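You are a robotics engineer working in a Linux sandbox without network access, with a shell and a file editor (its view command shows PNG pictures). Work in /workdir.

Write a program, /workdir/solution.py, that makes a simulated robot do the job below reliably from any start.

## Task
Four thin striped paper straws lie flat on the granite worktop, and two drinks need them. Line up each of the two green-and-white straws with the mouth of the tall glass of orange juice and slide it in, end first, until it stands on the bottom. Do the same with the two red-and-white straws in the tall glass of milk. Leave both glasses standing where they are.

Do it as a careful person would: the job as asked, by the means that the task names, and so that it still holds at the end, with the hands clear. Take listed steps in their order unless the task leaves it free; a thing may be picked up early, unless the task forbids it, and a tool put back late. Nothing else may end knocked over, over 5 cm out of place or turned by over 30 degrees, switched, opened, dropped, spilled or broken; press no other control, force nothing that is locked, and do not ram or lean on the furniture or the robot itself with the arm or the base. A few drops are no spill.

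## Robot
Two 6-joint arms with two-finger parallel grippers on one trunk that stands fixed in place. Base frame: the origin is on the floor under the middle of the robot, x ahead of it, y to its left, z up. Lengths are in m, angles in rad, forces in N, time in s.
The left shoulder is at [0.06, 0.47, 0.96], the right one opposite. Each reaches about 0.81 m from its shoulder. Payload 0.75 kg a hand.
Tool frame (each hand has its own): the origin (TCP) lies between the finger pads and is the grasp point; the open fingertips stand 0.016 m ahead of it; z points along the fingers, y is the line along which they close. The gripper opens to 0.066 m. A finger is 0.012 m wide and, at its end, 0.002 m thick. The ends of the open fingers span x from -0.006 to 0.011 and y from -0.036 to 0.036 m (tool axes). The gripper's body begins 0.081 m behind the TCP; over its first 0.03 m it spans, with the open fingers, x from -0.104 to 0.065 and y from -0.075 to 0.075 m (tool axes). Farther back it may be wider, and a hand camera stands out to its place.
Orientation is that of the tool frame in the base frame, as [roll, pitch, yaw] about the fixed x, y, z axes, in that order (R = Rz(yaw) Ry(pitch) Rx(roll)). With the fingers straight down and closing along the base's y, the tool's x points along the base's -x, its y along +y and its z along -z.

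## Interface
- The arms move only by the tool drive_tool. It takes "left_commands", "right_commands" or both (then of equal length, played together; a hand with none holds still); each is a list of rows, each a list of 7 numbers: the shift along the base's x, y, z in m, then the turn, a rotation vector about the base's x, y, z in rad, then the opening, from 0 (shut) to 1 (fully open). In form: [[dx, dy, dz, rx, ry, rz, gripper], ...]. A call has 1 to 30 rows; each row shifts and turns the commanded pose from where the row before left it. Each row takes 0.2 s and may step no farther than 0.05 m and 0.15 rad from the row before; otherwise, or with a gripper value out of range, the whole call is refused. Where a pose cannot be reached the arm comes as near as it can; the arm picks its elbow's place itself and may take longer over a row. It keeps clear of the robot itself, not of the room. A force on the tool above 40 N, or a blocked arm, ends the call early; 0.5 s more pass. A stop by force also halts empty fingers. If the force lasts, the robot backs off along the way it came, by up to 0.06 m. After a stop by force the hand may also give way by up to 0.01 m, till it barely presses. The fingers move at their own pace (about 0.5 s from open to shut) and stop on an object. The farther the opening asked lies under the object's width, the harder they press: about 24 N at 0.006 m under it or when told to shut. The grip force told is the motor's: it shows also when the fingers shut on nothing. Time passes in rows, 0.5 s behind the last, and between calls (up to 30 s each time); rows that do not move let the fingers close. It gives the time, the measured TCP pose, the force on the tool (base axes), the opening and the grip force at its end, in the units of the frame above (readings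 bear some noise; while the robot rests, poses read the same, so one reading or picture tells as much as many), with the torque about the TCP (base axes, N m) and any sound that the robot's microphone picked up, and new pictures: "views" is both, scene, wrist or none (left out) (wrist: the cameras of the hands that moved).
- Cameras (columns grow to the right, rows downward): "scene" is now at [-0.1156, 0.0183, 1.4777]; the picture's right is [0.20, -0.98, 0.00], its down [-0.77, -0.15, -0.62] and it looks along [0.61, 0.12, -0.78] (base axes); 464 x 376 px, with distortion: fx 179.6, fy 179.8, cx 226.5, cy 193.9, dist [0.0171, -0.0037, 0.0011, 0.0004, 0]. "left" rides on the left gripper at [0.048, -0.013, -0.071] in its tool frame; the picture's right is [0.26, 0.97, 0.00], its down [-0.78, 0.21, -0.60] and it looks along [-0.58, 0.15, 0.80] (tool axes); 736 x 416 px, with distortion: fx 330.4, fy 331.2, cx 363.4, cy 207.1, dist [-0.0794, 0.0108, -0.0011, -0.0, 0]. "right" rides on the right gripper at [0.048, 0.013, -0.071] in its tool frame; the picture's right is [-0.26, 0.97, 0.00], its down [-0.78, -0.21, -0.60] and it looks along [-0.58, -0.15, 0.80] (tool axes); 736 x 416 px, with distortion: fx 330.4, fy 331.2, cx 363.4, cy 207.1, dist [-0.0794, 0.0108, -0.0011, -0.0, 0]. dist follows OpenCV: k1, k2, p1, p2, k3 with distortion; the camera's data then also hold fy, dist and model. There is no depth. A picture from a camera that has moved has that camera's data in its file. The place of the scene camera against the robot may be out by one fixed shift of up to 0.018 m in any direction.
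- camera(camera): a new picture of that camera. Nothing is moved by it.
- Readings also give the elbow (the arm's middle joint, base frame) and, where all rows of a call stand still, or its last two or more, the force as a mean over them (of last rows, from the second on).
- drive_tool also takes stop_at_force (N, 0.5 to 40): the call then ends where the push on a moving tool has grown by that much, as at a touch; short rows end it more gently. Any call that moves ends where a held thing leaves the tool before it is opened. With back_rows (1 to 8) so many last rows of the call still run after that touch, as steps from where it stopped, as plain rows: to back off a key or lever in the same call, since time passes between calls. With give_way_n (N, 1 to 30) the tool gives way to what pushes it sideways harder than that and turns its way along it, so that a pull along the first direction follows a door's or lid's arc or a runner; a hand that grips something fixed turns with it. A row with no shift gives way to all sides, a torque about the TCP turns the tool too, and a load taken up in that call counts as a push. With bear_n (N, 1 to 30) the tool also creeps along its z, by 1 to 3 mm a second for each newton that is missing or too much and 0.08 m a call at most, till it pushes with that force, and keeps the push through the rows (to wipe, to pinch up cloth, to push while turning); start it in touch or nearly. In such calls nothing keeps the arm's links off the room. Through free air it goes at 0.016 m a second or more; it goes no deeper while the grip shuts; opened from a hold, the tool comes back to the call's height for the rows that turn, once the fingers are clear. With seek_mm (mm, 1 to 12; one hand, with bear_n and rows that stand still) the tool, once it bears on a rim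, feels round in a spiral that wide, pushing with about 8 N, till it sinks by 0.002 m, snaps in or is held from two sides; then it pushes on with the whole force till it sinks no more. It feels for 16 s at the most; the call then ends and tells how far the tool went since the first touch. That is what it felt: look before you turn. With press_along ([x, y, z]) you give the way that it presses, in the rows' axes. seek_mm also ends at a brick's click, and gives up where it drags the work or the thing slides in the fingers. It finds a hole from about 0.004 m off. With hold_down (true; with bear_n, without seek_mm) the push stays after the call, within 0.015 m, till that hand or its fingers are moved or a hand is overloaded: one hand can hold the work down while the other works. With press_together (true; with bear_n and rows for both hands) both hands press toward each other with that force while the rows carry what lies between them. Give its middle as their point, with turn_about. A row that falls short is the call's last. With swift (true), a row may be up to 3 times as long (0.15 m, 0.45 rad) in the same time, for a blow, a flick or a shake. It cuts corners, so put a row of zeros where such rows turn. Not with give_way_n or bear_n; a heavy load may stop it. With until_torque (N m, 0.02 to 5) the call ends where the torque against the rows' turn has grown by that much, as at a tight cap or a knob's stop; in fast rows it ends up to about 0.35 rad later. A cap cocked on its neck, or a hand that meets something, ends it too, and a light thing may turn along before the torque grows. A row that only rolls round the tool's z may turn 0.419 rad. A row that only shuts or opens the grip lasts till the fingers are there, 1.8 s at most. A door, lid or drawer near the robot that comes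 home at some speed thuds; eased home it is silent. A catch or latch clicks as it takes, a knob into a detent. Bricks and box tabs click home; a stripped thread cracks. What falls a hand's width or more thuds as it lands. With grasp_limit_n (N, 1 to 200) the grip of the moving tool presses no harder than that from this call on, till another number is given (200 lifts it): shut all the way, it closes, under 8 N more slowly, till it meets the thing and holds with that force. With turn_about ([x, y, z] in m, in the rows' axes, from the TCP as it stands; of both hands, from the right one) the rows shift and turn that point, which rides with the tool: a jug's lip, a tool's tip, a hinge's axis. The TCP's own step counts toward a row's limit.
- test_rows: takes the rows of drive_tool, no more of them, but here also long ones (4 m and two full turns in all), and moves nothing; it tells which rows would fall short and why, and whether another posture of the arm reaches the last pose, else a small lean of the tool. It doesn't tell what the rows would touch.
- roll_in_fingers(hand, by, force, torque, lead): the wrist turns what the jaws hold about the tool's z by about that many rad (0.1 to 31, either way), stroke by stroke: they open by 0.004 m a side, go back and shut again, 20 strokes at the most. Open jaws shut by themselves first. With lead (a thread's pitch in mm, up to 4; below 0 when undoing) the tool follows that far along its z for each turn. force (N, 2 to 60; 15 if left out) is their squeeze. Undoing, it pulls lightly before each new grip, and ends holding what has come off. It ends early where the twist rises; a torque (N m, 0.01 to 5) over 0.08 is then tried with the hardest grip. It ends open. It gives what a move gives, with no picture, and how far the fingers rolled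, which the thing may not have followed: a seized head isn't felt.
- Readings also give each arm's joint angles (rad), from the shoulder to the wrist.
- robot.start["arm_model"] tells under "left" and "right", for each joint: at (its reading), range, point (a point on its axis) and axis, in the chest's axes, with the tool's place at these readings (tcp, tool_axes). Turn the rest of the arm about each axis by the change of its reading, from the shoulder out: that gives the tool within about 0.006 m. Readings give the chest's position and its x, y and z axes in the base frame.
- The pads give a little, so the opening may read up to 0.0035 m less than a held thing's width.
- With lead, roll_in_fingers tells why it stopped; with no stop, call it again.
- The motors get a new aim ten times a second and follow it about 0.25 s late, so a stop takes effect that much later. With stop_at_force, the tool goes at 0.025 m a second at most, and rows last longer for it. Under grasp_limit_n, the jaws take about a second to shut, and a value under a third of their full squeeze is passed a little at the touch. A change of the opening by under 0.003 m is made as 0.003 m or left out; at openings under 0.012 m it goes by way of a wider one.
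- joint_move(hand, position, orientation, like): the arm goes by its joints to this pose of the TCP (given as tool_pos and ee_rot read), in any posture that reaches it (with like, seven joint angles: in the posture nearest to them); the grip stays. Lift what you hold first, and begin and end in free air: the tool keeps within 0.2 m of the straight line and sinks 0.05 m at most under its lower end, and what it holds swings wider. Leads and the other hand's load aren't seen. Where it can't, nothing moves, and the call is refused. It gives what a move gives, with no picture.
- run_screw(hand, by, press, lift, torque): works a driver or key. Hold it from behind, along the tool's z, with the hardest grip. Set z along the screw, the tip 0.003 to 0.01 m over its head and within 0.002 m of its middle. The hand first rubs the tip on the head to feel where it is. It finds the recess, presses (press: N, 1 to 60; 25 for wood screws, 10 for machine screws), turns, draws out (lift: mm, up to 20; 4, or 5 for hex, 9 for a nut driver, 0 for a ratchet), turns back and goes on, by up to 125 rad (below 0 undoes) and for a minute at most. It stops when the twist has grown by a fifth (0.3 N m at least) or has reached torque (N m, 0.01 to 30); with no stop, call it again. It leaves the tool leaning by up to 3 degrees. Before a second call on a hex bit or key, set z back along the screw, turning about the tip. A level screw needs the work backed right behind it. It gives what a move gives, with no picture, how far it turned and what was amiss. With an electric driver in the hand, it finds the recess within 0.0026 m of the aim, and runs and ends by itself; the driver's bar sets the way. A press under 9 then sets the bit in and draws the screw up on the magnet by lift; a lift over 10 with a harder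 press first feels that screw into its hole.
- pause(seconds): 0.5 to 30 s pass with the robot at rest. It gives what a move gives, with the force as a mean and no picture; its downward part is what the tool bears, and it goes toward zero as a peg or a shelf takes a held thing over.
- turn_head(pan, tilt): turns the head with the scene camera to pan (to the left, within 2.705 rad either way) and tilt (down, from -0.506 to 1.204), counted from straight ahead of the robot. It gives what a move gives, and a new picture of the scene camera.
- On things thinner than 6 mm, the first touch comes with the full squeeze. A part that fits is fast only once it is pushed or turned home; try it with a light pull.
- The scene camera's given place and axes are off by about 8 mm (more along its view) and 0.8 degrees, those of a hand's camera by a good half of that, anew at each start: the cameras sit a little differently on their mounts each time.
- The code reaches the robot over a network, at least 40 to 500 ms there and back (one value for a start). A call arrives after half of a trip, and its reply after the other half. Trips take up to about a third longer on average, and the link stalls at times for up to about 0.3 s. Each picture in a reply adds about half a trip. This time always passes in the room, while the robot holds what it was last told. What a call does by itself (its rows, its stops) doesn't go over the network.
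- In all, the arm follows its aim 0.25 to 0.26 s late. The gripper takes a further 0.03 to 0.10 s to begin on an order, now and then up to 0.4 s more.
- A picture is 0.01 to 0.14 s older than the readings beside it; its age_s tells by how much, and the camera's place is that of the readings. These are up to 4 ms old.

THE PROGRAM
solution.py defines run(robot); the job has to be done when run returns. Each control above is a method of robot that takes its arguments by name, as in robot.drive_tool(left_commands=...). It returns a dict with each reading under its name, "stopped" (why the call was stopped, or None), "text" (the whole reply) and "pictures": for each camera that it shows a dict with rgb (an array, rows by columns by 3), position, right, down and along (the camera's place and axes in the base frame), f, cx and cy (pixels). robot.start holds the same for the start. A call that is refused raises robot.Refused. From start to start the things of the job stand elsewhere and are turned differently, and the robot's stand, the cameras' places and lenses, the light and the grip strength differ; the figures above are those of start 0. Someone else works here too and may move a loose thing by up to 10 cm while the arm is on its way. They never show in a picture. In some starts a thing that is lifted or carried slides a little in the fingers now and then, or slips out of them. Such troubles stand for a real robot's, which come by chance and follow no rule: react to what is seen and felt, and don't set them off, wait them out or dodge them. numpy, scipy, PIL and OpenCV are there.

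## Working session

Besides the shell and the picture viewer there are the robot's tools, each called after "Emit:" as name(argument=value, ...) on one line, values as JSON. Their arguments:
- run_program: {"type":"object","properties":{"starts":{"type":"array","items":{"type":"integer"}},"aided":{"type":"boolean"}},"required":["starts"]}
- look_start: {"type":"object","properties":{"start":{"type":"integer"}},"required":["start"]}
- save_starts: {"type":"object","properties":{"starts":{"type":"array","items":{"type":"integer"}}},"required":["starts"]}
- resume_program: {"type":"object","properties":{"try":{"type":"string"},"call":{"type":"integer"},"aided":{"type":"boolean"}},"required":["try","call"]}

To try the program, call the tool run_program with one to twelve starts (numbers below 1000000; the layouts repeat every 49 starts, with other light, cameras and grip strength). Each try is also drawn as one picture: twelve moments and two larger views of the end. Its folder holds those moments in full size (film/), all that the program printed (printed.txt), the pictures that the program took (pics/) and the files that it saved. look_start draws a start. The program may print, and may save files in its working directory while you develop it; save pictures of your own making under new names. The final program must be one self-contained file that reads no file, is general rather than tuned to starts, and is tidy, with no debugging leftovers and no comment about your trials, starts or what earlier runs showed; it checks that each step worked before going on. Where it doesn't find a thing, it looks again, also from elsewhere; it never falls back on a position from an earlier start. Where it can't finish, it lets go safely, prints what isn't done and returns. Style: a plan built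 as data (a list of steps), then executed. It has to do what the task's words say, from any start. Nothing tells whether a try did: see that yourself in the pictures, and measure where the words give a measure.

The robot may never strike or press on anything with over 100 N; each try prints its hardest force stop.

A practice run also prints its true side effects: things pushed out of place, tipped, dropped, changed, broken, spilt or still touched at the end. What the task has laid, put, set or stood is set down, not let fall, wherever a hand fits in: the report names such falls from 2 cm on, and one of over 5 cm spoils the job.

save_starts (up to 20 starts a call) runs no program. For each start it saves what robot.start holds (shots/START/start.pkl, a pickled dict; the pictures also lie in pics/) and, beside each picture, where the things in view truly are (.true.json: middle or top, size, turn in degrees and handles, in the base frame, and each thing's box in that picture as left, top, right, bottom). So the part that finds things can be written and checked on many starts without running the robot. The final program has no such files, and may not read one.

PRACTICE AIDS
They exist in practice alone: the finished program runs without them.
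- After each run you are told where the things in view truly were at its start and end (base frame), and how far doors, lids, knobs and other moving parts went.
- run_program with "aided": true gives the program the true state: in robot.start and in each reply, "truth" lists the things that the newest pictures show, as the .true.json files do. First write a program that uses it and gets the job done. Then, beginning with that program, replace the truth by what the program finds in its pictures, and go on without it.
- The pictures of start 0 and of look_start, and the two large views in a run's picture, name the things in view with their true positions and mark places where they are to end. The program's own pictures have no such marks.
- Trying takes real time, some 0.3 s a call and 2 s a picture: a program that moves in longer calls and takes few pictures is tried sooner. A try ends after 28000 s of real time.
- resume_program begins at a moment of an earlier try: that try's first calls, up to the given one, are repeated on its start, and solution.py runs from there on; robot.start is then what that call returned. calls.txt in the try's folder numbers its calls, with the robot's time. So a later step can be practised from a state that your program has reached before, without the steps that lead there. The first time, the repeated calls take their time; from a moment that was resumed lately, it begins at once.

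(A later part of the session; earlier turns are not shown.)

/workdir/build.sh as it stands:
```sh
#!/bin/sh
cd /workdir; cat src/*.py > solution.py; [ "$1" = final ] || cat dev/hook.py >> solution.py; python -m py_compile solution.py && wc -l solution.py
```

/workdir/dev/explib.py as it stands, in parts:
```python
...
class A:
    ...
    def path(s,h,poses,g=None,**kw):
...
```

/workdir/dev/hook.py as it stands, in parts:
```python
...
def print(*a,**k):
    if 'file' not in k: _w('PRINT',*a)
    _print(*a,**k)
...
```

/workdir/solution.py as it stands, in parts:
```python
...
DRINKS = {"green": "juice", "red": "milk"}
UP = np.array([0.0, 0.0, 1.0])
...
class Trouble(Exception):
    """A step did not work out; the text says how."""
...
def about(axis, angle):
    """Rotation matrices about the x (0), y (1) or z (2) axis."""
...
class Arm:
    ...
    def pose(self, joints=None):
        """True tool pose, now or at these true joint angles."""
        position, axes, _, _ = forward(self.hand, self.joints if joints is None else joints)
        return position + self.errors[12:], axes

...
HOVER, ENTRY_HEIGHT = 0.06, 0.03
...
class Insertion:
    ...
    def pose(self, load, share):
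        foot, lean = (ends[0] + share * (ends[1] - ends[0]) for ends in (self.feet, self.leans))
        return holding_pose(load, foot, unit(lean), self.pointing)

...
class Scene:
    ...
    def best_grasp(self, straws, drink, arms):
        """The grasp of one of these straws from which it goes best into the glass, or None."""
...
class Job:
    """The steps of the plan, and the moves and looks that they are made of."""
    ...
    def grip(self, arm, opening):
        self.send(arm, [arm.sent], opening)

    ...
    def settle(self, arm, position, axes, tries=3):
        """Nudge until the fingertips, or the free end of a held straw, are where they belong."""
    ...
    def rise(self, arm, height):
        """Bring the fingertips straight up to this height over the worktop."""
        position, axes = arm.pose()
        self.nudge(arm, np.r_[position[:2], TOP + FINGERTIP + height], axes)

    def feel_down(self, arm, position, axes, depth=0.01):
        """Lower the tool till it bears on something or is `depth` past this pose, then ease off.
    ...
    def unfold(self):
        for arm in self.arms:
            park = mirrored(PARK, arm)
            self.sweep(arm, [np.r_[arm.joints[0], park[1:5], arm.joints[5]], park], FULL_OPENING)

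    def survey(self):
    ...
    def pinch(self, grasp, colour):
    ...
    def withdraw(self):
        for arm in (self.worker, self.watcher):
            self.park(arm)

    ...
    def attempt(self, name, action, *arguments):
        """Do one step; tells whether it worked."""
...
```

```bash
cd /workdir; cat src/e_plan.py
```

```text
# ---------------------------------------------------------------- choosing the moves

LOOK_OPENING, PINCH_OPENING, RELEASE_OPENING = 0.036, 0.026, 0.018
HOVER, ENTRY_HEIGHT = 0.06, 0.03


def shortfall(value, wanted):
    """Cost that is zero from `wanted` upward and one at zero."""
    return (np.maximum(wanted - value, 0) / wanted) ** 2


def frame(first, second):
    """Axes whose first is `first` and whose second is as near to `second` as can be."""
    third = unit(np.cross(first, second))
    return np.stack(np.broadcast_arrays(first, np.cross(third, first), third), -1)


def holding_pose(load, far_end, axis, pointing):
    """Tool pose that puts the held straw's free end at `far_end`, its gripped end toward `axis`."""
    axes = frame(axis, pointing) @ frame(unit(load[0] - load[1]), UP).T
    return far_end - axes @ load[1], axes


def approach(axes):
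    """The direction nearest to straight up along which a straw stays midway between the fingers."""
    return unit(UP - axes[..., 2:, 1] * axes[..., 1])


@dataclass
class Grasp:
    arm: Arm
    straw: np.ndarray
    pose: tuple
    load: np.ndarray
    cost: float


@dataclass
class Insertion:
    """The way of the straw's foot from over the mouth to the bottom, and how it leans."""
    feet: np.ndarray
    leans: np.ndarray
    pointing: np.ndarray
    cost: float = 0.0

    def pose(self, load, share):
        foot, lean = (ends[0] + share * (ends[1] - ends[0]) for ends in (self.feet, self.leans))
        return holding_pose(load, foot, unit(lean), self.pointing)

    @property
    def withdrawal(self):
        return 0.06 * UP - 0.04 * self.pointing

    def retreat(self, load):
        position, axes = self.pose(load, 1.0)
        return position + self.withdrawal, axes


class Scene:
    """Where the things are, and which moves fit between them."""

    def __init__(self, arms):
        self.arms = arms
        self.worktop = None
        self.glasses = {}
        self.lying = {colour: [] for colour in DRINKS}
        self.standing = {drink: [] for drink in DRINKS.values()}
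        self.failed_pinches = []

    def other(self, arm):
        return next(other for other in self.arms if other is not arm)

    def gaps(self, arm, joints, opening, load=None, other_poses=()):
        """Clearance of the arm from known things, from the other arm, from clutter and from the top."""
        centres, radii = arm.balls(joints, opening)
        hand = len(hand_balls(opening))
        if load is not None:
            position, axes = arm.pose(joints)
            straw = position[..., None, :] + along(load, 9) @ np.swapaxes(axes, -1, -2)
            centres, radii = np.concatenate([straw, centres], -2), np.r_[[0.005] * 9, radii]
            hand += 9
        height = centres[..., 2]
        things = np.ones(height.shape) if self.glasses else height - RIM
        for mouth in self.glasses.values():
            aside = np.linalg.norm(centres[..., :2] - mouth[:2], axis=-1) - GLASS_RADIUS
            things = np.minimum(things, np.hypot(np.maximum(aside, 0), np.maximum(height - RIM, 0)))
        for straw in itertools.chain(*self.standing.values()):
            things = np.minimum(things, distance_to_segment(centres, straw) - STRAW_RADIUS)

        robot = np.ones(height.shape)
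        robot[..., :hand] = np.hypot(np.maximum(centres[..., :hand, 0] - 0.13, 0),
                                     np.maximum(height[..., :hand] - 1.05, 0))
        other = self.other(arm)
        for other_joints in [other.joints, *other_poses]:
            tip, axes, elbow, wrist = forward(other.hand, other_joints)
            body = tip - 0.1 * axes[:, 2]
            for ends, radius in (((elbow, wrist), 0.05), ((wrist, tip), 0.05),
                                 ((body - 0.05 * axes[:, 0], body + 0.001 * axes[:, 0]), 0.085)):
                robot = np.minimum(robot, distance_to_segment(centres, ends) - radius)

        room = map_lookup(self.worktop.to_clutter, centres) if self.worktop else 0
        clutter = np.hypot(room, np.maximum(height - TOP - CLUTTER_HEIGHT, 0))
        return [(gap - radii).min(-1) for gap in (things, robot, clutter, height - TOP)]

    @staticmethod
    def strain(arm, joints):
        """Cost of joints near their limits; prohibitive beyond them."""
        read = joints - arm.errors[:6]
        margin = np.minimum(read - JOINT_LOW, JOINT_HIGH - read)
        near = shortfall(margin, np.array([0.2, 0.05, 0.3, 0.2, 0.15, 0.15])).sum(-1)
        return np.minimum(near, 20) + 100 * (margin.min(-1) < 0)

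    def route(self, arm, goal):
        """Joint angles to pass on the way to the goal, ending with it."""
        start, opening = arm.joints, max(arm.opening, arm.asked_opening)
        shares = np.linspace(0, 1, 37)
        blend = np.maximum(1 - np.abs(3 * shares[:, None] - np.arange(4)), 0)
        straight = along([start, goal], 4)

        def nodes(detour):
            return straight + np.pad(detour.reshape(-1, 2, 6), ((0, 0), (1, 1), (0, 0)))

        def clearance(joints):
            things, robot, clutter, top = self.gaps(arm, joints, opening, arm.load)
            return np.minimum(np.minimum(things, robot - 0.01), top), clutter

        def stretch(joints):
            """With the elbow nearly straight, friction in the joints reads as a great force."""
            return shortfall(joints[..., 2] - JOINT_LOW[2], 0.4)

        def score(detour):
            joints = blend @ nodes(detour)
            firm, clutter = clearance(joints)
            steps = np.linalg.norm(np.diff(joints, axis=1) * [1, 1, 0.7, 0.3, 0.4, 0.2], axis=-1)
            risk = 30 * shortfall(firm, 0.05) + 6 * shortfall(clutter, 0.03) + 3 * stretch(joints)
            off_range = ~arm.reaches(nodes(detour)[:, 1:3]).all(-1)
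            return -((steps * (1 + risk[:, 1:] + risk[:, :-1])).sum(-1) + 100 * off_range)

        detour = np.zeros(12)
        ends = clearance(np.array([start, goal]))[0]
        firm, clutter = clearance(blend @ straight)
        if (firm.min() < min(0.05, ends.min() - 0.001) or clutter.min() < min(0.02, *clutter[[0, -1]])
                or stretch(straight[1:3]).max() > 0.1):
            spread = np.tile([0.2, 0.25, 0.2, 0.3, 0.3, 0.5], 2)
            detour = best_fit(score, np.vstack([detour, scatter(detour, spread, 200),
                                                scatter(detour, spread / 3, 100)]), 8)
        if clearance(blend @ nodes(detour)[0])[0].min() < min(0.012, ends.min() - 0.004):
            raise Trouble("there is no free way for the %s arm" % arm.hand)
        return nodes(detour)[0, 1:]

    def pinch_cost(self, arm, position, axes, straw):
        """Cost of lowering the open fingers to these poses and of raising them again."""
        back = HOVER * approach(axes)
        joints = arm.solve(position + np.array([0 * back, back / 2, back, 0 * back + HOVER * UP]), axes)
        things, robot, clutter, _ = self.gaps(arm, joints, PINCH_OPENING)
        cost = self.strain(arm, joints) + 8 * shortfall(things, 0.035) + 2 * shortfall(clutter, 0.02)
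        cost = (cost + 100 * ((things < 0.008) | (robot < 0.01))).max(0)
        for failed in self.failed_pinches:
            cost = cost + 3 * (np.linalg.norm(position - failed, axis=-1) < 0.02)
        for other in itertools.chain(*self.lying.values()):
            if other is not straw:
                for aside in (-0.5, 0, 0.5):
                    finger = position + axes @ (GRIP + [0, aside * PINCH_OPENING, 0])
                    cost = cost + 10 * shortfall(distance_to_segment(finger, other), 0.018)
        return cost

    def grasps(self, arm, straw, stubs=(0.02, 0.027)):
        """The ways to pinch a lying straw, `stubs` from an end, the cheapest first."""
        end, stub, pitch, roll = (grid.ravel() for grid in np.meshgrid(
            [0, 1], stubs, np.radians([0, -10, 10, -20, 20, -30, 30]),
            np.radians([0, -8, 8, -15, 15, -22, 22])))
        axis = unit(straw[1 - end] - straw[end])
        axes = frame(-axis, -UP) @ about(0, roll - np.pi / 2) @ about(1, -pitch)
        position = straw[end] + stub[:, None] * axis - axes @ GRIP
        cost = (self.pinch_cost(arm, position, axes, straw) + (pitch / 0.35) ** 2 + (roll / 0.2) ** 2
                + 0.5 * (stub != stubs[0]))
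        return [Grasp(arm, straw, (position[i], axes[i]),
                      (straw[[end[i], 1 - end[i]]] - position[i]) @ axes[i], cost[i])
                for i in np.argsort(cost) if cost[i] < 100]

    def insertion(self, arm, load, drink):
        """The cheapest way to slide the held straw into the glass, or None."""
        mouth, others = self.glasses[drink], self.standing[drink]
        outward = np.arctan2(*(mouth - SHOULDER[arm.hand])[1::-1])
        shares = np.array([0, 0.18, 0.4, 0.6, 0.8, 1.0])[:, None, None]

        def build(choice):
            pointing = heading(outward + choice[..., 0])
            entry, crossing, seat = (choice[..., i:i + 1] * pointing
                                     + choice[..., i + 1:i + 2] * np.cross(UP, pointing)
                                     for i in (2, 4, 6))
            first, last = UP - choice[..., 1:2] * pointing, UP + (crossing - seat) / (RIM - BOTTOM)
            feet = np.array([mouth + entry + ENTRY_HEIGHT * first, mouth + seat + (BOTTOM - RIM) * UP])
            return Insertion(feet, np.array([first, last]), pointing)

        def cost(choice):
            way = build(choice)
            position, axes = way.pose(load, shares)
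            joints = arm.solve(np.concatenate([position, [way.retreat(load)[0]]]), axes[[*range(6), 5]])
            things, robot, clutter, _ = self.gaps(arm, joints, RELEASE_OPENING)
            total = (self.strain(arm, joints) + 8 * shortfall(things, 0.022) + shortfall(clutter, 0.02)
                     + 100 * ((things < 0.003) | (robot < 0.01))).max(0)
            total += 100 * (np.abs(np.diff(joints, axis=0)).max((0, 2)) > 0.8)
            foot, top = (position + axes @ end for end in load[::-1])
            to_rim = np.clip((RIM - foot[..., 2:]) / (top - foot)[..., 2:], 0, 1)
            for point, weight in ((foot, 4), (foot + to_rim * (top - foot), 6)):
                wall = BORE_RADIUS - STRAW_RADIUS - np.linalg.norm((point - mouth)[1:, :, :2], axis=-1)
                total += (weight * shortfall(wall, 0.022) + 100 * (wall < 0.004)).max(0)
            for other in others:
                apart = distance_to_segment(along([foot, top], 25), other).min((0, 1)) - 2 * STRAW_RADIUS
                total += 8 * shortfall(apart, 0.014)
                tipping = (way.leans[1] - UP) @ unit((other[1] - other[0]) * [1, 1, 0])
                total += 1.5 * np.minimum(shortfall(-tipping, 0.03), 4)
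            if not others:
                # The first straw is to tip away from the hand, which leaves room for the second.
                total += 1.5 * np.minimum(shortfall(choice[:, 4] - choice[:, 6], 0.012), 2)
            change = np.linalg.norm(way.leans[1] - way.leans[0], axis=-1)
            return total + 0.2 * choice[:, 0] ** 2 + 2 * choice[:, 1] ** 2 + 3 * change ** 2

        choice = best_fit(lambda choice: -cost(choice),
                          scatter(np.r_[0, 0.1, np.zeros(6)], [0.8, 0.15] + [0.007] * 6, 700), 12)
        way = build(choice)
        way.cost = cost(choice[None])[0]
        return way if way.cost < 100 else None

    def best_grasp(self, straws, drink, arms):
        """The grasp of one of these straws from which it goes best into the glass, or None."""
        best, lowest, known = None, 40.0, {}
        options = [grasp for arm in arms for straw in straws for grasp in self.grasps(arm, straw)
                   if np.linalg.norm(self.glasses[drink] - SHOULDER[arm.hand]) < 0.85]
        for grasp in sorted(options, key=lambda grasp: grasp.cost):
            if grasp.cost + 1 > lowest:
                break
            key = (grasp.arm, *np.round(grasp.load[1] / 0.004))
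            if key not in known:
                way = self.insertion(grasp.arm, grasp.load, drink)
                known[key] = way.cost if way else np.inf
            if grasp.cost + known[key] < lowest:
                best, lowest = grasp, grasp.cost + known[key]
        return best

    def resting_place(self, arm, load, drink):
        """Tool pose that lays the held straw on bare granite, where it can be taken for the glass."""
        x, y, yaw = (grid.ravel() for grid in np.meshgrid(
            np.arange(0.33, 0.6, 0.035), np.arange(-0.35, 0.36, 0.035), np.arange(16) * np.pi / 8))
        ends = lying_ends(x, y, yaw)
        points = along(np.swapaxes(ends, 0, 1), 9)
        room = map_lookup(self.worktop.room, points).min(0)
        for other in itertools.chain(*self.lying.values()):
            room = np.minimum(room, distance_to_segment(points, other).min(0))
        for mouth in self.glasses.values():
            room = np.minimum(room, np.linalg.norm((points - mouth)[..., :2], axis=-1).min(0) - 0.05)
        position, axes = holding_pose(load, ends[:, 1], -heading(yaw), -UP)
        cost = self.pinch_cost(arm, position, axes, None) + 20 * shortfall(room, 0.06) + 100 * (room < 0.01)
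        taker = min(self.arms, key=lambda one: np.linalg.norm(self.glasses[drink] - SHOULDER[one.hand]))
        reach = np.linalg.norm((ends - SHOULDER[taker.hand])[..., :2], axis=-1).min(1)
        best = np.argmin(cost + 60 * np.maximum(np.abs(reach - 0.42) - 0.08, 0))
        if cost[best] >= 100:
            raise Trouble("there is no place to lay the straw down")
        return position[best], axes[best]

    def viewpoint(self, arm, points, other_poses=(), avoid=()):
        """Joint angles from which the arm's camera sees these points well, away from `avoid`."""
        middle, (eye, eye_axes) = points.mean(0), arm.true_mount()
        free = np.float32(~arm.finger_mask(FULL_OPENING))
        free = cv2.erode(free, disc(3), borderValue=0)
        other = self.other(arm)
        balls = [other.balls(joints, other.opening) for joints in [other.joints, *other_poses[:1]]]
        balls += [(mouth + np.outer([-0.12, -0.08, -0.04, 0, 0.04], UP), [GLASS_RADIUS] * 5)
                  for mouth in self.glasses.values() if np.linalg.norm((mouth - middle)[:2]) > 0.05]
        blockers, sizes = (np.concatenate(part) for part in zip(*balls))
        inward = np.arctan2(*(middle - SHOULDER[arm.hand])[1::-1])

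        def build(choice):
            bearing, dip, distance, roll, tip = np.moveaxis(choice, -1, 0)
            sight = np.cos(dip)[..., None] * heading(inward + bearing) - np.sin(dip)[..., None] * UP
            camera = frame(sight, -UP)[..., [2, 1, 0]] * [-1, 1, 1] @ about(2, roll) @ about(0, tip)
            axes, place = camera @ eye_axes.T, middle - distance[..., None] * sight
            return arm.solve(place - axes @ eye, axes), place, camera

        def cost(choice):
            joints, place, camera = build(choice)
            sights = points - place[:, None]
            seen = sample(free, (arm.lens.pixels(sights @ camera) - 1.5) / 4)
            towards = blockers - place[:, None]
            ahead = np.clip(towards @ np.swapaxes(unit(sights), 1, 2), 0,
                            np.linalg.norm(sights, axis=-1)[:, None])
            seen *= ((towards ** 2).sum(-1)[..., None] - ahead ** 2 > sizes[:, None] ** 2).all(1)
            things, robot, clutter, top = self.gaps(arm, joints, FULL_OPENING, None, other_poses)
            total = 12 * (1 - seen.mean(-1)) + self.strain(arm, joints)
            for gap in (things, robot, clutter, top):
                total += 8 * shortfall(gap, 0.07) + 100 * (gap < 0.03)
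            for old in avoid:
                total += 6 * shortfall(np.linalg.norm(place - old, axis=-1), 0.2)
            if other.load is not None:
                # A held straw swings about the line along which the fingers close.
                total += 3 * shortfall(np.abs(unit(middle - place) @ other.pose()[1][:, 1]), 0.5)
            total += 3 * shortfall(place[:, 2] - RIM, 0.2) + 0.05 * np.abs(joints - arm.joints).sum(-1)
            return total + ((choice[:, 2] - 0.32) / 0.12) ** 2 + ((choice[:, 1] - 0.7) / 0.6) ** 2

        guesses = scatter(np.array([0, 0.7, 0.36, 0, 0]), [0.7, 0.25, 0.07, 2.0, 0.2], 1000)
        choice = best_fit(lambda choice: -cost(choice), guesses, 10)
        if cost(choice[None])[0] >= 100:
            raise Trouble("the %s camera finds no place to look from" % arm.hand)
        return build(choice)[0]
```

```bash
cd /workdir; python dev/t43.py 023 032; cat dev/t39.py | head -30; cat dev/exp_dent.py
```

```text
/023_start0 med 1.3 k9 #124 12.0>5.3 2.0s 11.8/0.0>4.8/0.2
023_start27 med 1.3 k1 #197 12.0>5.6 1.8s 12.1/0.8>6.2/0.2
024_start28 med 1.0 k1 #40 12.0>5.6 2.6s 12.1/0.0>5.9/0.1
024_start40 med 1.1 k1 #40 12.0>5.6 1.9s 12.2/1.1>6.3/0.1
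/024_start8 med 1.0 k3 #469 12.0>5.4 1.8s 12.0/0.0>5.8/0.0
026_start21 med 0.9 k57 #196 13.0>5.1 1.7s 13.2/0.0>5.1/2.9 | k58 #434 13.0>5.1 1.5s 13.2/0.0>5.1/2.6 | k69 #627 13.0>4.9 1.7s 12.4/0.1>4.1/0.0
026_start28 med 1.0 k63 #299 13.0>5.1 1.5s 13.3/0.0>5.5/1.7
026_start31 med 1.0 k41 #146 13.0>5.5 3.2s 11.9/0.1>5.6/0.3 | k43 #150 13.0>5.5 1.8s 11.5/0.0>5.6/0.6 | k46 #156 13.0>5.3 1.0s 11.9/0.1>2.8/22.6 | k27 #262 13.0>5.9 1.5s 12.3/0.1>7.0/1.9 | k67 #375 13.0>4.9 1.7s 12.3/0.0>4.2/0.2 | k63 #569 13.0>5.1 1.6s 12.9/0.0>5.3/3.5
026_start40 med 1.1 k60 #413 13.0>5.1 1.7s 13.2/0.1>5.3/3.2 | k56 #550 13.0>5.1 1.6s 12.5/0.1>5.6/0.1 | k69 #586 13.0>4.9 1.8s 12.5/0.0>4.0/0.0 | k58 #785 13.0>5.1 1.7s 13.2/0.1>5.3/3.8
/026_start5 med 1.0 k70 #239 13.0>4.9 1.8s 12.6/0.1>4.4/0.4 | k46 #525 13.0>5.3 2.9s 11.6/0.1>5.4/0.1 | k64 #575 13.0>4.9 0.8s 12.9/0.0>3.4/27.5 | k64 #778 13.0>4.9 1.5s 12.6/0.1>4.1/0.0
/026_start8 med 1.0 k63 #382 13.0>5.1 1.7s 13.1/0.0>5.1/2.2 | k49 #530 13.0>5.3 1.5s 13.0/0.8>5.9/0.0
/028_start3 med 1.1 k1 #163 13.0>5.6 1.7s 13.5/1.3>5.5/2.2
028_start31 med 1.0 k1 #99 13.0>5.6 1.5s 12.3/0.2>5.3/0.0
/029_start7 med 1.0 k1 #192 13.0>5.6 1.7s 13.2/0.0>4.8/0.1
030_start13 med 1.0 k1 #213 13.0>5.6 1.7s 13.0/1.2>5.1/0.1
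030_start15 med 1.2 k1 #43 13.0>5.6 1.7s 13.9/3.7>6.5/0.3
030_start16 med 1.0 k1 #42 13.0>5.6 1.6s 13.9/2.7>5.9/0.1
030_start17 med 1.1 k2 #250 13.0>5.6 0.9s 13.0/0.0>4.7/16.8 | k5 #291 13.0>5.6 1.8s 11.5/0.0>5.3/0.1
031_start16 med 0.9 k202 #630 13.0>5.6 1.4s 12.4/0.0>5.2/1.3
031_start17 med 1.1 k180 #553 13.0>5.6 1.6s 12.7/0.2>5.3/0.0
Counter({('026', 3): 1421, ('031', 3): 872, ('032', 3): 672, ('024', 3): 352, ('030', 3): 194, ('028', 3): 81, ('029', 3): 67, ('024', 1): 66, ('024', 2): 48, ('030', 1): 42, ('023', 3): 37, ('029', 1): 34, ('030', 2): 34, ('028', 1): 33, ('028', 2): 28, ('026', 1): 24, ('026', 2): 24, ('032', 1): 24, ('032', 2): 24, ('023', 1): 22, ('029', 2): 20, ('023', 2): 13, ('031', 1): 4, ('031', 2): 4})
import pickle,sys,glob,numpy as np
rows=[]
for d in sorted(sum([glob.glob('/workdir/runs/%s_start*'%r) for r in sys.argv[1:]],[])):
    EV,_=pickle.load(open(d+'/log.pkl','rb'));last={};t=0;prev=None;out=[]
    for i,(n,kw,r) in enumerate(EV):
        if 't' not in r: prev=None;continue
        if n=='drive_tool':
            h=[k for k in kw if k.endswith('commands')][0].split('_')[0];R=np.array(kw[h+'_commands']);g=round(R[-1,-1]*66,1)
            if prev and len(R)==1 and abs(R[0,:6]).max()==0 and last.get(h)!=g:
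                rows.append((d.split('/')[-1],i,last.get(h),g,r['t']-prev['t'],prev[h+'_opening']*1e3,prev[h+'_grasp_force'],r[h+'_opening']*1e3,r[h+'_grasp_force']))
            last[h]=g
        prev=r
import collections
for run in sorted({x[0] for x in rows}):
    X=[x for x in rows if x[0]==run];med=np.median([x[4] for x in X if x[3]<7])
    print(run,'med %.1f'%med,'n',sum(x[3]<7 for x in X),' | '.join('#%d %s>%s %.1fs %.1f/%.1f>%.1f/%.1f'%x[1:] for x in X if x[3]<14 and x[4]>med+(.35 if x[2]<14 else .5)))

_SER=[]
def _series(self,arm):
    out=[];bad=0
    for floor in (5.3,5.1,4.9,4.7,4.5,4.3,4.1,3.9):
        for i in range(9):
            y=arm.opening*1e3
            self.grip(arm,(floor+1)/1e3);x,f=arm.opening*1e3,arm.squeeze
            if f>.6 or x<5.6:
                self.grip(arm,(floor+1)/1e3);f=(f+arm.squeeze)/2
            out.append((floor,y,x,f))
            self.grip(arm,.013)
            if x<5.15 and f<.5: bad+=1
            if bad>1: break
        if bad>1: break
    p,R=arm.pose()
    _SER.append((arm.hand,self.load_colour,p,R,out));_pk.dump(_SER,open('ser.pkl','wb'))
    self.grip(arm,PINCH_OPENING);self.rise(arm,HOVER+.02);self.picture(arm)
    raise Trouble('series done')
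Job.close_on_straw=_series
NEAR_OPENING=.013
def _run(robot):
    job=Job(robot);job.unfold()
    for a in job.arms:
        job.grip(a,0.);print('shut',a.hand,a.opening,a.squeeze);job.grip(a,FULL_OPENING)
    job.survey()
    for colour in DRINKS:
        for straw in list(job.scene.lying[colour]):
            try:
                job.withdraw()
                g=job.scene.best_grasp([straw],DRINKS[colour],job.arms)
                if g: job.pinch(g,colour)
            except Trouble as t:
                print(colour,t)
                job.attempt('r','recover')
```

```bash
cd /workdir; cat > dev/t44.py <<'E'
import pickle,sys,glob,numpy as np,collections,os
A=[]
for d in sorted(glob.glob('/workdir/runs/0*_start*')):
    if not os.path.exists(d+'/log.pkl') or not (sys.argv[1]<=d.split('/')[-1][:3]<=sys.argv[2]): continue
    try: EV=pickle.load(open(d+'/log.pkl','rb'))[0]
    except Exception as e: continue
    last={};prev=None;X=[];k=0
    for i,(n,kw,r) in enumerate(EV):
        if 't' not in r: prev=None;k=0;continue
        if n=='drive_tool':
            h=[x for x in kw if x.endswith('commands')][0].split('_')[0];R=np.array(kw[h+'_commands']);g=round(R[-1,-1]*66,1)
            if prev and abs(R[:,:6]).max()==0 and last.get(h,0)>=11.9 and 0<g<8 and len(R)==1:
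                k+=1;X.append(dict(run=d.split('/')[-1],k=k,i=i,frm=last[h],g=g,dt=r['t']-prev['t'],y=prev[h+'_opening']*1e3,f0=prev[h+'_grasp_force'],x=r[h+'_opening']*1e3,f=r[h+'_grasp_force'],Fz=prev[h+'_contact_force'][2],h=h,z=prev[h+'_tool_pos'][2],dz=(r[h+'_tool_pos'][2]-prev[h+'_tool_pos'][2])*1e3,stopped=r['stopped']))
            last[h]=g
        prev=r
    if not X: continue
    med=np.median([x['dt'] for x in X])
    for x in X: x['ex']=x['dt']-med; x['ev']=(3>x['ex']>.42) or x['f']>8
    A+=X
pickle.dump(A,open('/tmp/A.pkl','wb'))
import itertools
for name,sel in (('k1',lambda x:x['k']==1),('later',lambda x:x['k']>1)):
  for lo,hi in ((-1,.5),(.5,1),(1,2),(2,99)):
    S=[x for x in A if sel(x) and lo<x['f0']<=hi and x['g']>=5.55]
    print(name,lo,hi,len(S),sum(x['ev'] for x in S),'hist',np.histogram([x['ex'] for x in S],np.arange(-.35,1.0,.1))[0])
for x in A:
    if x['ev'] and x['g']>5.55: print({k:(round(v,3) if isinstance(v,float) else v) for k,v in x.items()})
E
python dev/t44.py 023 032
```

```text
k1 -1 0.5 117 3 hist [ 1 21 11 44 23  6  2  1  1  0  1  0  0]
k1 0.5 1 25 1 hist [0 6 2 9 7 0 0 0 1 0 0 0 0]
k1 1 2 47 3 hist [ 0  7  8 21  4  3  0  1  0  1  1  1  0]
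k1 2 99 60 2 hist [ 0  9  5 29 13  1  0  0  1  1  0  0  0]
later -1 0.5 2351 5 hist [   1  399  310 1085  477   42   23    5    3    0    1    0    0]
later 0.5 1 121 0 hist [ 0 13 13 66 26  2  0  1  0  0  0  0  0]
later 1 2 137 0 hist [ 1 24 18 57 34  1  2  0  0  0  0  0  0]
later 2 99 145 0 hist [ 0 10 27 62 42  2  1  1  0  0  0  0  0]
{'run': '023_start27', 'k': 1, 'i': 197, 'frm': np.float64(12.0), 'g': np.float64(5.6), 'dt': 1.8, 'y': 12.1, 'f0': 0.8, 'x': 6.2, 'f': 0.2, 'Fz': 1.5, 'h': 'right', 'z': 0.917, 'dz': 0.0, 'stopped': None, 'ex': np.float64(0.5), 'ev': np.True_}
{'run': '024_start28', 'k': 1, 'i': 40, 'frm': np.float64(12.0), 'g': np.float64(5.6), 'dt': 2.6, 'y': 12.1, 'f0': 0.0, 'x': 5.9, 'f': 0.1, 'Fz': 1.6, 'h': 'left', 'z': 0.916, 'dz': 0.0, 'stopped': None, 'ex': np.float64(1.6), 'ev': np.True_}
{'run': '024_start40', 'k': 1, 'i': 40, 'frm': np.float64(12.0), 'g': np.float64(5.6), 'dt': 1.9, 'y': 12.2, 'f0': 1.1, 'x': 6.3, 'f': 0.1, 'Fz': 3.0, 'h': 'left', 'z': 0.918, 'dz': 0.0, 'stopped': None, 'ex': np.float64(0.8), 'ev': np.True_}
{'run': '026_start31', 'k': 27, 'i': 262, 'frm': np.float64(13.0), 'g': np.float64(5.9), 'dt': 1.5, 'y': 12.3, 'f0': 0.1, 'x': 7.0, 'f': 1.9, 'Fz': 8.4, 'h': 'left', 'z': 0.916, 'dz': -0.2, 'stopped': None, 'ex': np.float64(0.5), 'ev': np.True_}
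{'run': '028_start3', 'k': 1, 'i': 163, 'frm': np.float64(13.0), 'g': np.float64(5.6), 'dt': 1.7, 'y': 13.5, 'f0': 1.3, 'x': 5.5, 'f': 2.2, 'Fz': 7.2, 'h': 'left', 'z': 0.914, 'dz': 0.0, 'stopped': 'stopped in row 1 (left hand): the held thing left the tool; the commanded pose is now the measured one', 'ex': np.float64(0.6), 'ev': np.True_}
{'run': '028_start31', 'k': 1, 'i': 99, 'frm': np.float64(13.0), 'g': np.float64(5.6), 'dt': 1.5, 'y': 12.3, 'f0': 0.2, 'x': 5.3, 'f': 0.0, 'Fz': 4.9, 'h': 'left', 'z': 0.918, 'dz': -0.8, 'stopped': None, 'ex': np.float64(0.5), 'ev': np.True_}
{'run': '029_start7', 'k': 1, 'i': 192, 'frm': np.float64(13.0), 'g': np.float64(5.6), 'dt': 1.7, 'y': 13.2, 'f0': 0.0, 'x': 4.8, 'f': 0.1, 'Fz': -0.9, 'h': 'right', 'z': 0.917, 'dz': -0.4, 'stopped': None, 'ex': np.float64(0.75), 'ev': np.True_}
{'run': '030_start13', 'k': 1, 'i': 213, 'frm': np.float64(13.0), 'g': np.float64(5.6), 'dt': 1.7, 'y': 13.0, 'f0': 1.2, 'x': 5.1, 'f': 0.1, 'Fz': 9.6, 'h': 'right', 'z': 0.916, 'dz': 0.0, 'stopped': None, 'ex': np.float64(0.7), 'ev': np.True_}
{'run': '030_start15', 'k': 1, 'i': 43, 'frm': np.float64(13.0), 'g': np.float64(5.6), 'dt': 1.7, 'y': 13.9, 'f0': 3.7, 'x': 6.5, 'f': 0.3, 'Fz': 7.8, 'h': 'left', 'z': 0.917, 'dz': 0.1, 'stopped': None, 'ex': np.float64(0.5), 'ev': np.True_}
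{'run': '030_start16', 'k': 1, 'i': 42, 'frm': np.float64(13.0), 'g': np.float64(5.6), 'dt': 1.6, 'y': 13.9, 'f0': 2.7, 'x': 5.9, 'f': 0.1, 'Fz': 8.3, 'h': 'left', 'z': 0.915, 'dz': 0.0, 'stopped': None, 'ex': np.float64(0.6), 'ev': np.True_}
{'run': '030_start17', 'k': 2, 'i': 250, 'frm': np.float64(13.0), 'g': np.float64(5.6), 'dt': 0.9, 'y': 13.0, 'f0': 0.0, 'x': 4.7, 'f': 16.8, 'Fz': 6.5, 'h': 'left', 'z': 0.919, 'dz': -0.4, 'stopped': None, 'ex': np.float64(-0.2), 'ev': True}
{'run': '030_start17', 'k': 5, 'i': 291, 'frm': np.float64(13.0), 'g': np.float64(5.6), 'dt': 1.8, 'y': 11.5, 'f0': 0.0, 'x': 5.3, 'f': 0.1, 'Fz': 5.6, 'h': 'right', 'z': 0.918, 'dz': -0.2, 'stopped': None, 'ex': np.float64(0.7), 'ev': np.True_}
{'run': '031_start16', 'k': 202, 'i': 630, 'frm': np.float64(13.0), 'g': np.float64(5.6), 'dt': 1.4, 'y': 12.4, 'f0': 0.0, 'x': 5.2, 'f': 1.3, 'Fz': 1.6, 'h': 'left', 'z': 0.915, 'dz': 0.0, 'stopped': None, 'ex': np.float64(0.5), 'ev': np.True_}
{'run': '031_start17', 'k': 180, 'i': 553, 'frm': np.float64(13.0), 'g': np.float64(5.6), 'dt': 1.6, 'y': 12.7, 'f0': 0.2, 'x': 5.3, 'f': 0.0, 'Fz': 4.8, 'h': 'left', 'z': 0.919, 'dz': 0.1, 'stopped': None, 'ex': np.float64(0.5), 'ev': np.True_}
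```

```bash
cd /workdir; ls runs | grep -E '^03[12]' | tr '\n' ' '; cat > dev/t45.py <<'E'
import pickle,sys,numpy as np
EV=pickle.load(open('/workdir/runs/%s/log.pkl'%sys.argv[1],'rb'))[0]
t=None
for i in range(int(sys.argv[2]),int(sys.argv[3])+1):
    n,kw,r=EV[i]
    if 't' not in r: print(i,n);t=None;continue
    hs=[x.split('_')[0] for x in kw if x.endswith('commands')]
    if hs:
        h=hs[0];R=np.array(kw[h+'_commands'])
        print(i,h[0],'rows',len(R),'mv %.1f'%(1e3*np.abs(R[:,:3]).sum()),'ask %.1f'%(R[-1,-1]*66),'dt',t and round(r['t']-t,2),'op %.1f f %.1f'%(r[h+'_opening']*1e3,r[h+'_grasp_force']),'F',r[h+'_contact_force'],r[h+'_tool_pos'],r['stopped'] or '')
    t=r['t']
E
echo; python dev/t45.py 030_start17 243 256; python dev/t45.py 030_start17 280 296; python dev/t45.py 026_start21 180 204
```

```text
031_start13 031_start15 031_start16 031_start17 032_start13 032_start15 032_start16 032_start17 032_start31 032_start7 
243 l rows 1 mv 4.3 ask 26.0 dt None op 26.4 f 0.8 F [11.4, -12.6, 13.9] [0.3702, 0.0817, 0.9185] 
244 l rows 1 mv 6.8 ask 26.0 dt 0.9 op 26.0 f 0.9 F [10.6, -11.7, 16.3] [0.3701, 0.0818, 0.9185] 
245 l rows 1 mv 5.1 ask 26.0 dt 1.0 op 26.0 f 0.1 F [3.9, -2.2, 15.1] [0.37, 0.0818, 0.9185] 
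246 l rows 1 mv 11.9 ask 26.0 dt 0.9 op 25.7 f 0.0 F [-5.1, 7.6, 2.2] [0.3698, 0.0819, 0.9186] 
247 l rows 1 mv 0.0 ask 13.0 dt 1.2 op 13.3 f 1.5 F [3.9, -6.3, 12.0] [0.3682, 0.0813, 0.9185] 
248 l rows 1 mv 0.0 ask 5.6 dt 0.9 op 7.1 f 1.6 F [2.2, -2.7, 8.6] [0.3677, 0.0809, 0.9185] 
249 l rows 1 mv 0.0 ask 13.0 dt 1.2 op 13.0 f 0.0 F [-1.2, 1.0, 6.5] [0.3689, 0.081, 0.9187] 
250 l rows 1 mv 0.0 ask 5.6 dt 0.9 op 4.7 f 16.8 F [1.1, -4.0, 10.4] [0.3675, 0.0805, 0.9183] 
251 l rows 2 mv 52.2 ask 5.6 dt 1.1 op 5.3 f 0.0 F [-1.7, 3.0, -7.9] [0.3678, 0.0808, 0.9385] 
252 l rows 1 mv 0.0 ask 5.6 dt 1.0 op 5.3 f 0.0 F [-1.6, 1.3, -8.9] [0.3679, 0.081, 0.9398] 
253 l rows 1 mv 0.0 ask 5.6 dt 0.9 op 5.3 f 0.0 F [-0.8, 1.3, -8.3] [0.3681, 0.0809, 0.9403] 
254 l rows 1 mv 0.0 ask 5.6 dt 1.0 op 5.3 f 0.1 F [-0.3, 0.9, -7.5] [0.3683, 0.0807, 0.9407] 
255 l rows 2 mv 22.6 ask 5.6 dt 1.1 op 5.3 f 0.0 F [-12.2, 14.4, -3.1] [0.3691, 0.0829, 0.9396] 
256 l rows 2 mv 9.1 ask 5.6 dt 1.2 op 5.3 f 0.1 F [4.2, -3.3, 6.6] [0.37, 0.0822, 0.938] 
280 r rows 1 mv 4.2 ask 26.0 dt None op 27.0 f 1.8 F [12.4, 6.1, 21.6] [0.4996, -0.2317, 0.9173] 
281 r rows 1 mv 8.1 ask 26.0 dt 1.0 op 26.0 f 0.3 F [-11.3, -5.0, 5.9] [0.4989, -0.2318, 0.9174] 
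282 r rows 1 mv 0.0 ask 13.0 dt 1.1 op 15.2 f 4.3 F [-2.6, 0.5, 12.5] [0.4979, -0.2318, 0.9171] 
283 r rows 1 mv 0.0 ask 5.6 dt 1.2 op 7.4 f 2.9 F [-13.9, -5.4, 5.5] [0.498, -0.2318, 0.9172] 
284 r rows 1 mv 0.0 ask 13.0 dt 1.1 op 11.8 f 0.0 F [-11.8, -4.4, 8.8] [0.4975, -0.2319, 0.9171] 
285 r rows 1 mv 0.0 ask 5.6 dt 1.2 op 6.8 f 2.6 F [-4.5, -1.9, 9.8] [0.4983, -0.2318, 0.9172] 
286 r rows 1 mv 0.0 ask 13.0 dt 1.1 op 12.1 f 0.0 F [-11.2, -4.7, 3.2] [0.4991, -0.232, 0.9172] 
287 r rows 1 mv 0.0 ask 5.6 dt 1.1 op 7.7 f 3.1 F [-1.5, -0.2, 11.2] [0.4987, -0.232, 0.917] 
288 r rows 1 mv 0.0 ask 13.0 dt 1.2 op 12.1 f 0.0 F [-2.9, -1.3, 6.3] [0.4996, -0.232, 0.9172] 
289 r rows 1 mv 0.0 ask 5.6 dt 1.1 op 7.7 f 3.1 F [6.2, 4.7, 14.5] [0.4991, -0.2321, 0.917] 
290 r rows 1 mv 0.0 ask 13.0 dt 1.0 op 11.5 f 0.0 F [-3.7, -1.0, 5.6] [0.4999, -0.2318, 0.9176] 
291 r rows 1 mv 0.0 ask 5.6 dt 1.8 op 5.3 f 0.1 F [4.7, 2.9, 11.0] [0.4995, -0.2319, 0.9174] 
292 r rows 1 mv 0.0 ask 13.0 dt 1.2 op 12.4 f 0.1 F [7.9, 4.6, 11.2] [0.5016, -0.2319, 0.9175] 
293 r rows 1 mv 0.0 ask 5.6 dt 1.1 op 5.6 f 1.5 F [-1.4, -0.7, 9.4] [0.4998, -0.232, 0.9173] 
294 r rows 1 mv 0.0 ask 13.0 dt 1.2 op 11.5 f 0.0 F [6.5, 4.4, 10.2] [0.5016, -0.2319, 0.9174] 
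295 r rows 1 mv 0.0 ask 5.6 dt 1.1 op 6.5 f 2.3 F [5.1, 3.2, 12.7] [0.5, -0.2322, 0.9172] 
296 r rows 1 mv 0.0 ask 13.0 dt 1.2 op 12.4 f 0.1 F [-0.3, 0.3, 6.9] [0.5013, -0.2319, 0.9175] 
180 r rows 1 mv 0.0 ask 13.0 dt None op 13.2 f 0.1 F [0.7, 3.9, 0.4] [0.3054, 0.0325, 0.9185] 
181 r rows 1 mv 0.0 ask 5.3 dt 1.0 op 5.1 f 2.7 F [1.3, 3.2, 0.9] [0.3052, 0.0325, 0.9185] 
182 r rows 1 mv 0.0 ask 5.3 dt 0.8 op 5.1 f 2.4 F [1.2, 4.8, 0.5] [0.3052, 0.0325, 0.9185] 
183 r rows 1 mv 0.0 ask 13.0 dt 0.9 op 13.2 f 0.2 F [5.5, 10.0, 3.1] [0.3056, 0.0328, 0.9185] 
184 r rows 1 mv 0.0 ask 5.3 dt 1.0 op 5.1 f 2.7 F [1.9, 4.6, 0.2] [0.3055, 0.0328, 0.9185] 
185 r rows 1 mv 0.0 ask 5.3 dt 0.7 op 5.1 f 2.8 F [1.8, 3.3, 1.7] [0.3055, 0.0328, 0.9185] 
186 r rows 1 mv 0.0 ask 13.0 dt 0.8 op 13.2 f 0.0 F [2.5, 4.0, 2.4] [0.3051, 0.0329, 0.9185] 
187 r rows 1 mv 0.0 ask 5.3 dt 1.0 op 5.1 f 2.8 F [-4.9, -9.0, -1.5] [0.3055, 0.0322, 0.9186] 
188 r rows 1 mv 0.0 ask 5.3 dt 0.7 op 5.1 f 3.2 F [-3.8, -7.4, -2.0] [0.3055, 0.0323, 0.9187] 
189 r rows 1 mv 0.0 ask 13.0 dt 1.0 op 13.2 f 0.0 F [-4.3, -8.8, -3.0] [0.3054, 0.0325, 0.9188] 
190 r rows 1 mv 0.0 ask 5.1 dt 0.9 op 5.1 f 2.7 F [1.6, 4.1, 0.9] [0.3052, 0.0325, 0.9189] 
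191 r rows 1 mv 0.0 ask 5.1 dt 0.8 op 5.1 f 2.3 F [1.3, 2.9, 1.4] [0.3052, 0.0325, 0.9188] 
192 r rows 1 mv 0.0 ask 13.0 dt 1.0 op 13.2 f 0.1 F [5.3, 10.3, 2.7] [0.3058, 0.0326, 0.9188] 
193 r rows 1 mv 0.0 ask 5.1 dt 0.9 op 5.1 f 2.6 F [1.1, 3.7, 0.7] [0.3055, 0.0327, 0.9187] 
194 r rows 1 mv 0.0 ask 5.1 dt 0.8 op 5.1 f 2.8 F [0.6, 3.1, 0.2] [0.3055, 0.0326, 0.9187] 
195 r rows 1 mv 0.0 ask 13.0 dt 0.9 op 13.2 f 0.0 F [1.8, 4.6, 0.4] [0.3053, 0.0327, 0.9187] 
196 r rows 1 mv 0.0 ask 5.1 dt 1.7 op 5.1 f 2.9 F [4.5, 7.4, 3.2] [0.3058, 0.033, 0.9186] stopped in row 1 (right hand): the held thing left the tool; the commanded pose is now the measured one
197 r rows 1 mv 0.0 ask 26.0 dt 1.4 op 26.2 f 0.1 F [2.6, 3.4, 0.7] [0.3056, 0.033, 0.9186] 
198 r rows 3 mv 80.8 ask 26.0 dt 1.2 op 26.2 f 0.1 F [-9.0, -20.6, -9.5] [0.3073, 0.0339, 0.9955] 
199 r rows 22 mv 954.5 ask 66.0 dt 5.4 op 65.9 f 0.0 F [8.1, 0.2, 10.3] [0.2349, -0.499, 1.2111] 
200 l rows 18 mv 953.9 ask 36.0 dt 5.9 op 35.9 f 0.1 F [-14.4, 16.3, -5.1] [0.4311, 0.0528, 0.9798] 
201 l rows 1 mv 16.6 ask 36.0 dt 0.7 op 35.9 f 0.1 F [-16.4, 17.9, -6.9] [0.4379, 0.042, 0.9773] 
202 camera
203 l rows 1 mv 45.0 ask 26.0 dt None op 25.9 f 0.0 F [4.4, -3.6, 7.0] [0.4388, 0.0345, 0.9479] 
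204 l rows 1 mv 9.9 ask 26.0 dt 0.7 op 25.9 f 0.2 F [6.4, -6.4, 6.0] [0.433, 0.0335, 0.9411] 
```

```bash
cd /workdir; cat > dev/exp_grip4.py <<'E'

_SER=[]
def _series(self,arm):
    p,R=arm.pose();rnd=np.random.default_rng(len(_SER)+int(p[0]*1e5));yaw=0.;side=0.;P=p.copy();R0=R.copy();thin=0
    for k in range(14):
        out=[];t0=_ST['t'];pose=arm.pose()
        for j in range(5):
            y=arm.opening;t0=_ST['t'];ok=self.attempt('x','grip',arm,.0056);out.append((_ST['n'],y*1e3,arm.opening*1e3,arm.squeeze,_ST['t']-t0,ok))
            if arm.opening<.0057: break
            self.attempt('x','grip',arm,.013)
        _SER.append((self.load_colour,k,pose,arm.pose(),out));_pk.dump(_SER,open('ser.pkl','wb'))
        self.attempt('x','grip',arm,.026)
        self.rise(arm,.010)
        if k<13:
            yaw=-np.sign(yaw+1e-9)*rnd.choice([0.5,2,4,6]);side=-np.sign(side+1e-9)*rnd.choice([0.1,1.5,3])*1e-3
            R=about(2,np.radians(yaw))@R0;p=P+side*R0[:,1]
            self.settle(arm,p+.008*UP,R,2)
            self.feel_down(arm,p,R);self.grip(arm,.013)
    self.rise(arm,HOVER+.02)
    raise Trouble('series done')
Job.close_on_straw=_series
def _run(robot):
    job=Job(robot);job.unfold();job.survey()
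    for colour in DRINKS:
        for straw in list(job.scene.lying[colour]):
            try:
                job.withdraw()
                g=job.scene.best_grasp([straw],DRINKS[colour],job.arms)
                if g: job.pinch(g,colour)
            except Trouble as t:
                if 'series' not in str(t): print(colour,t)
                job.attempt('r','recover')
E
./build.sh; cat dev/exp_grip4.py >> solution.py; python -m py_compile solution.py
```

```text
1595 solution.py
```

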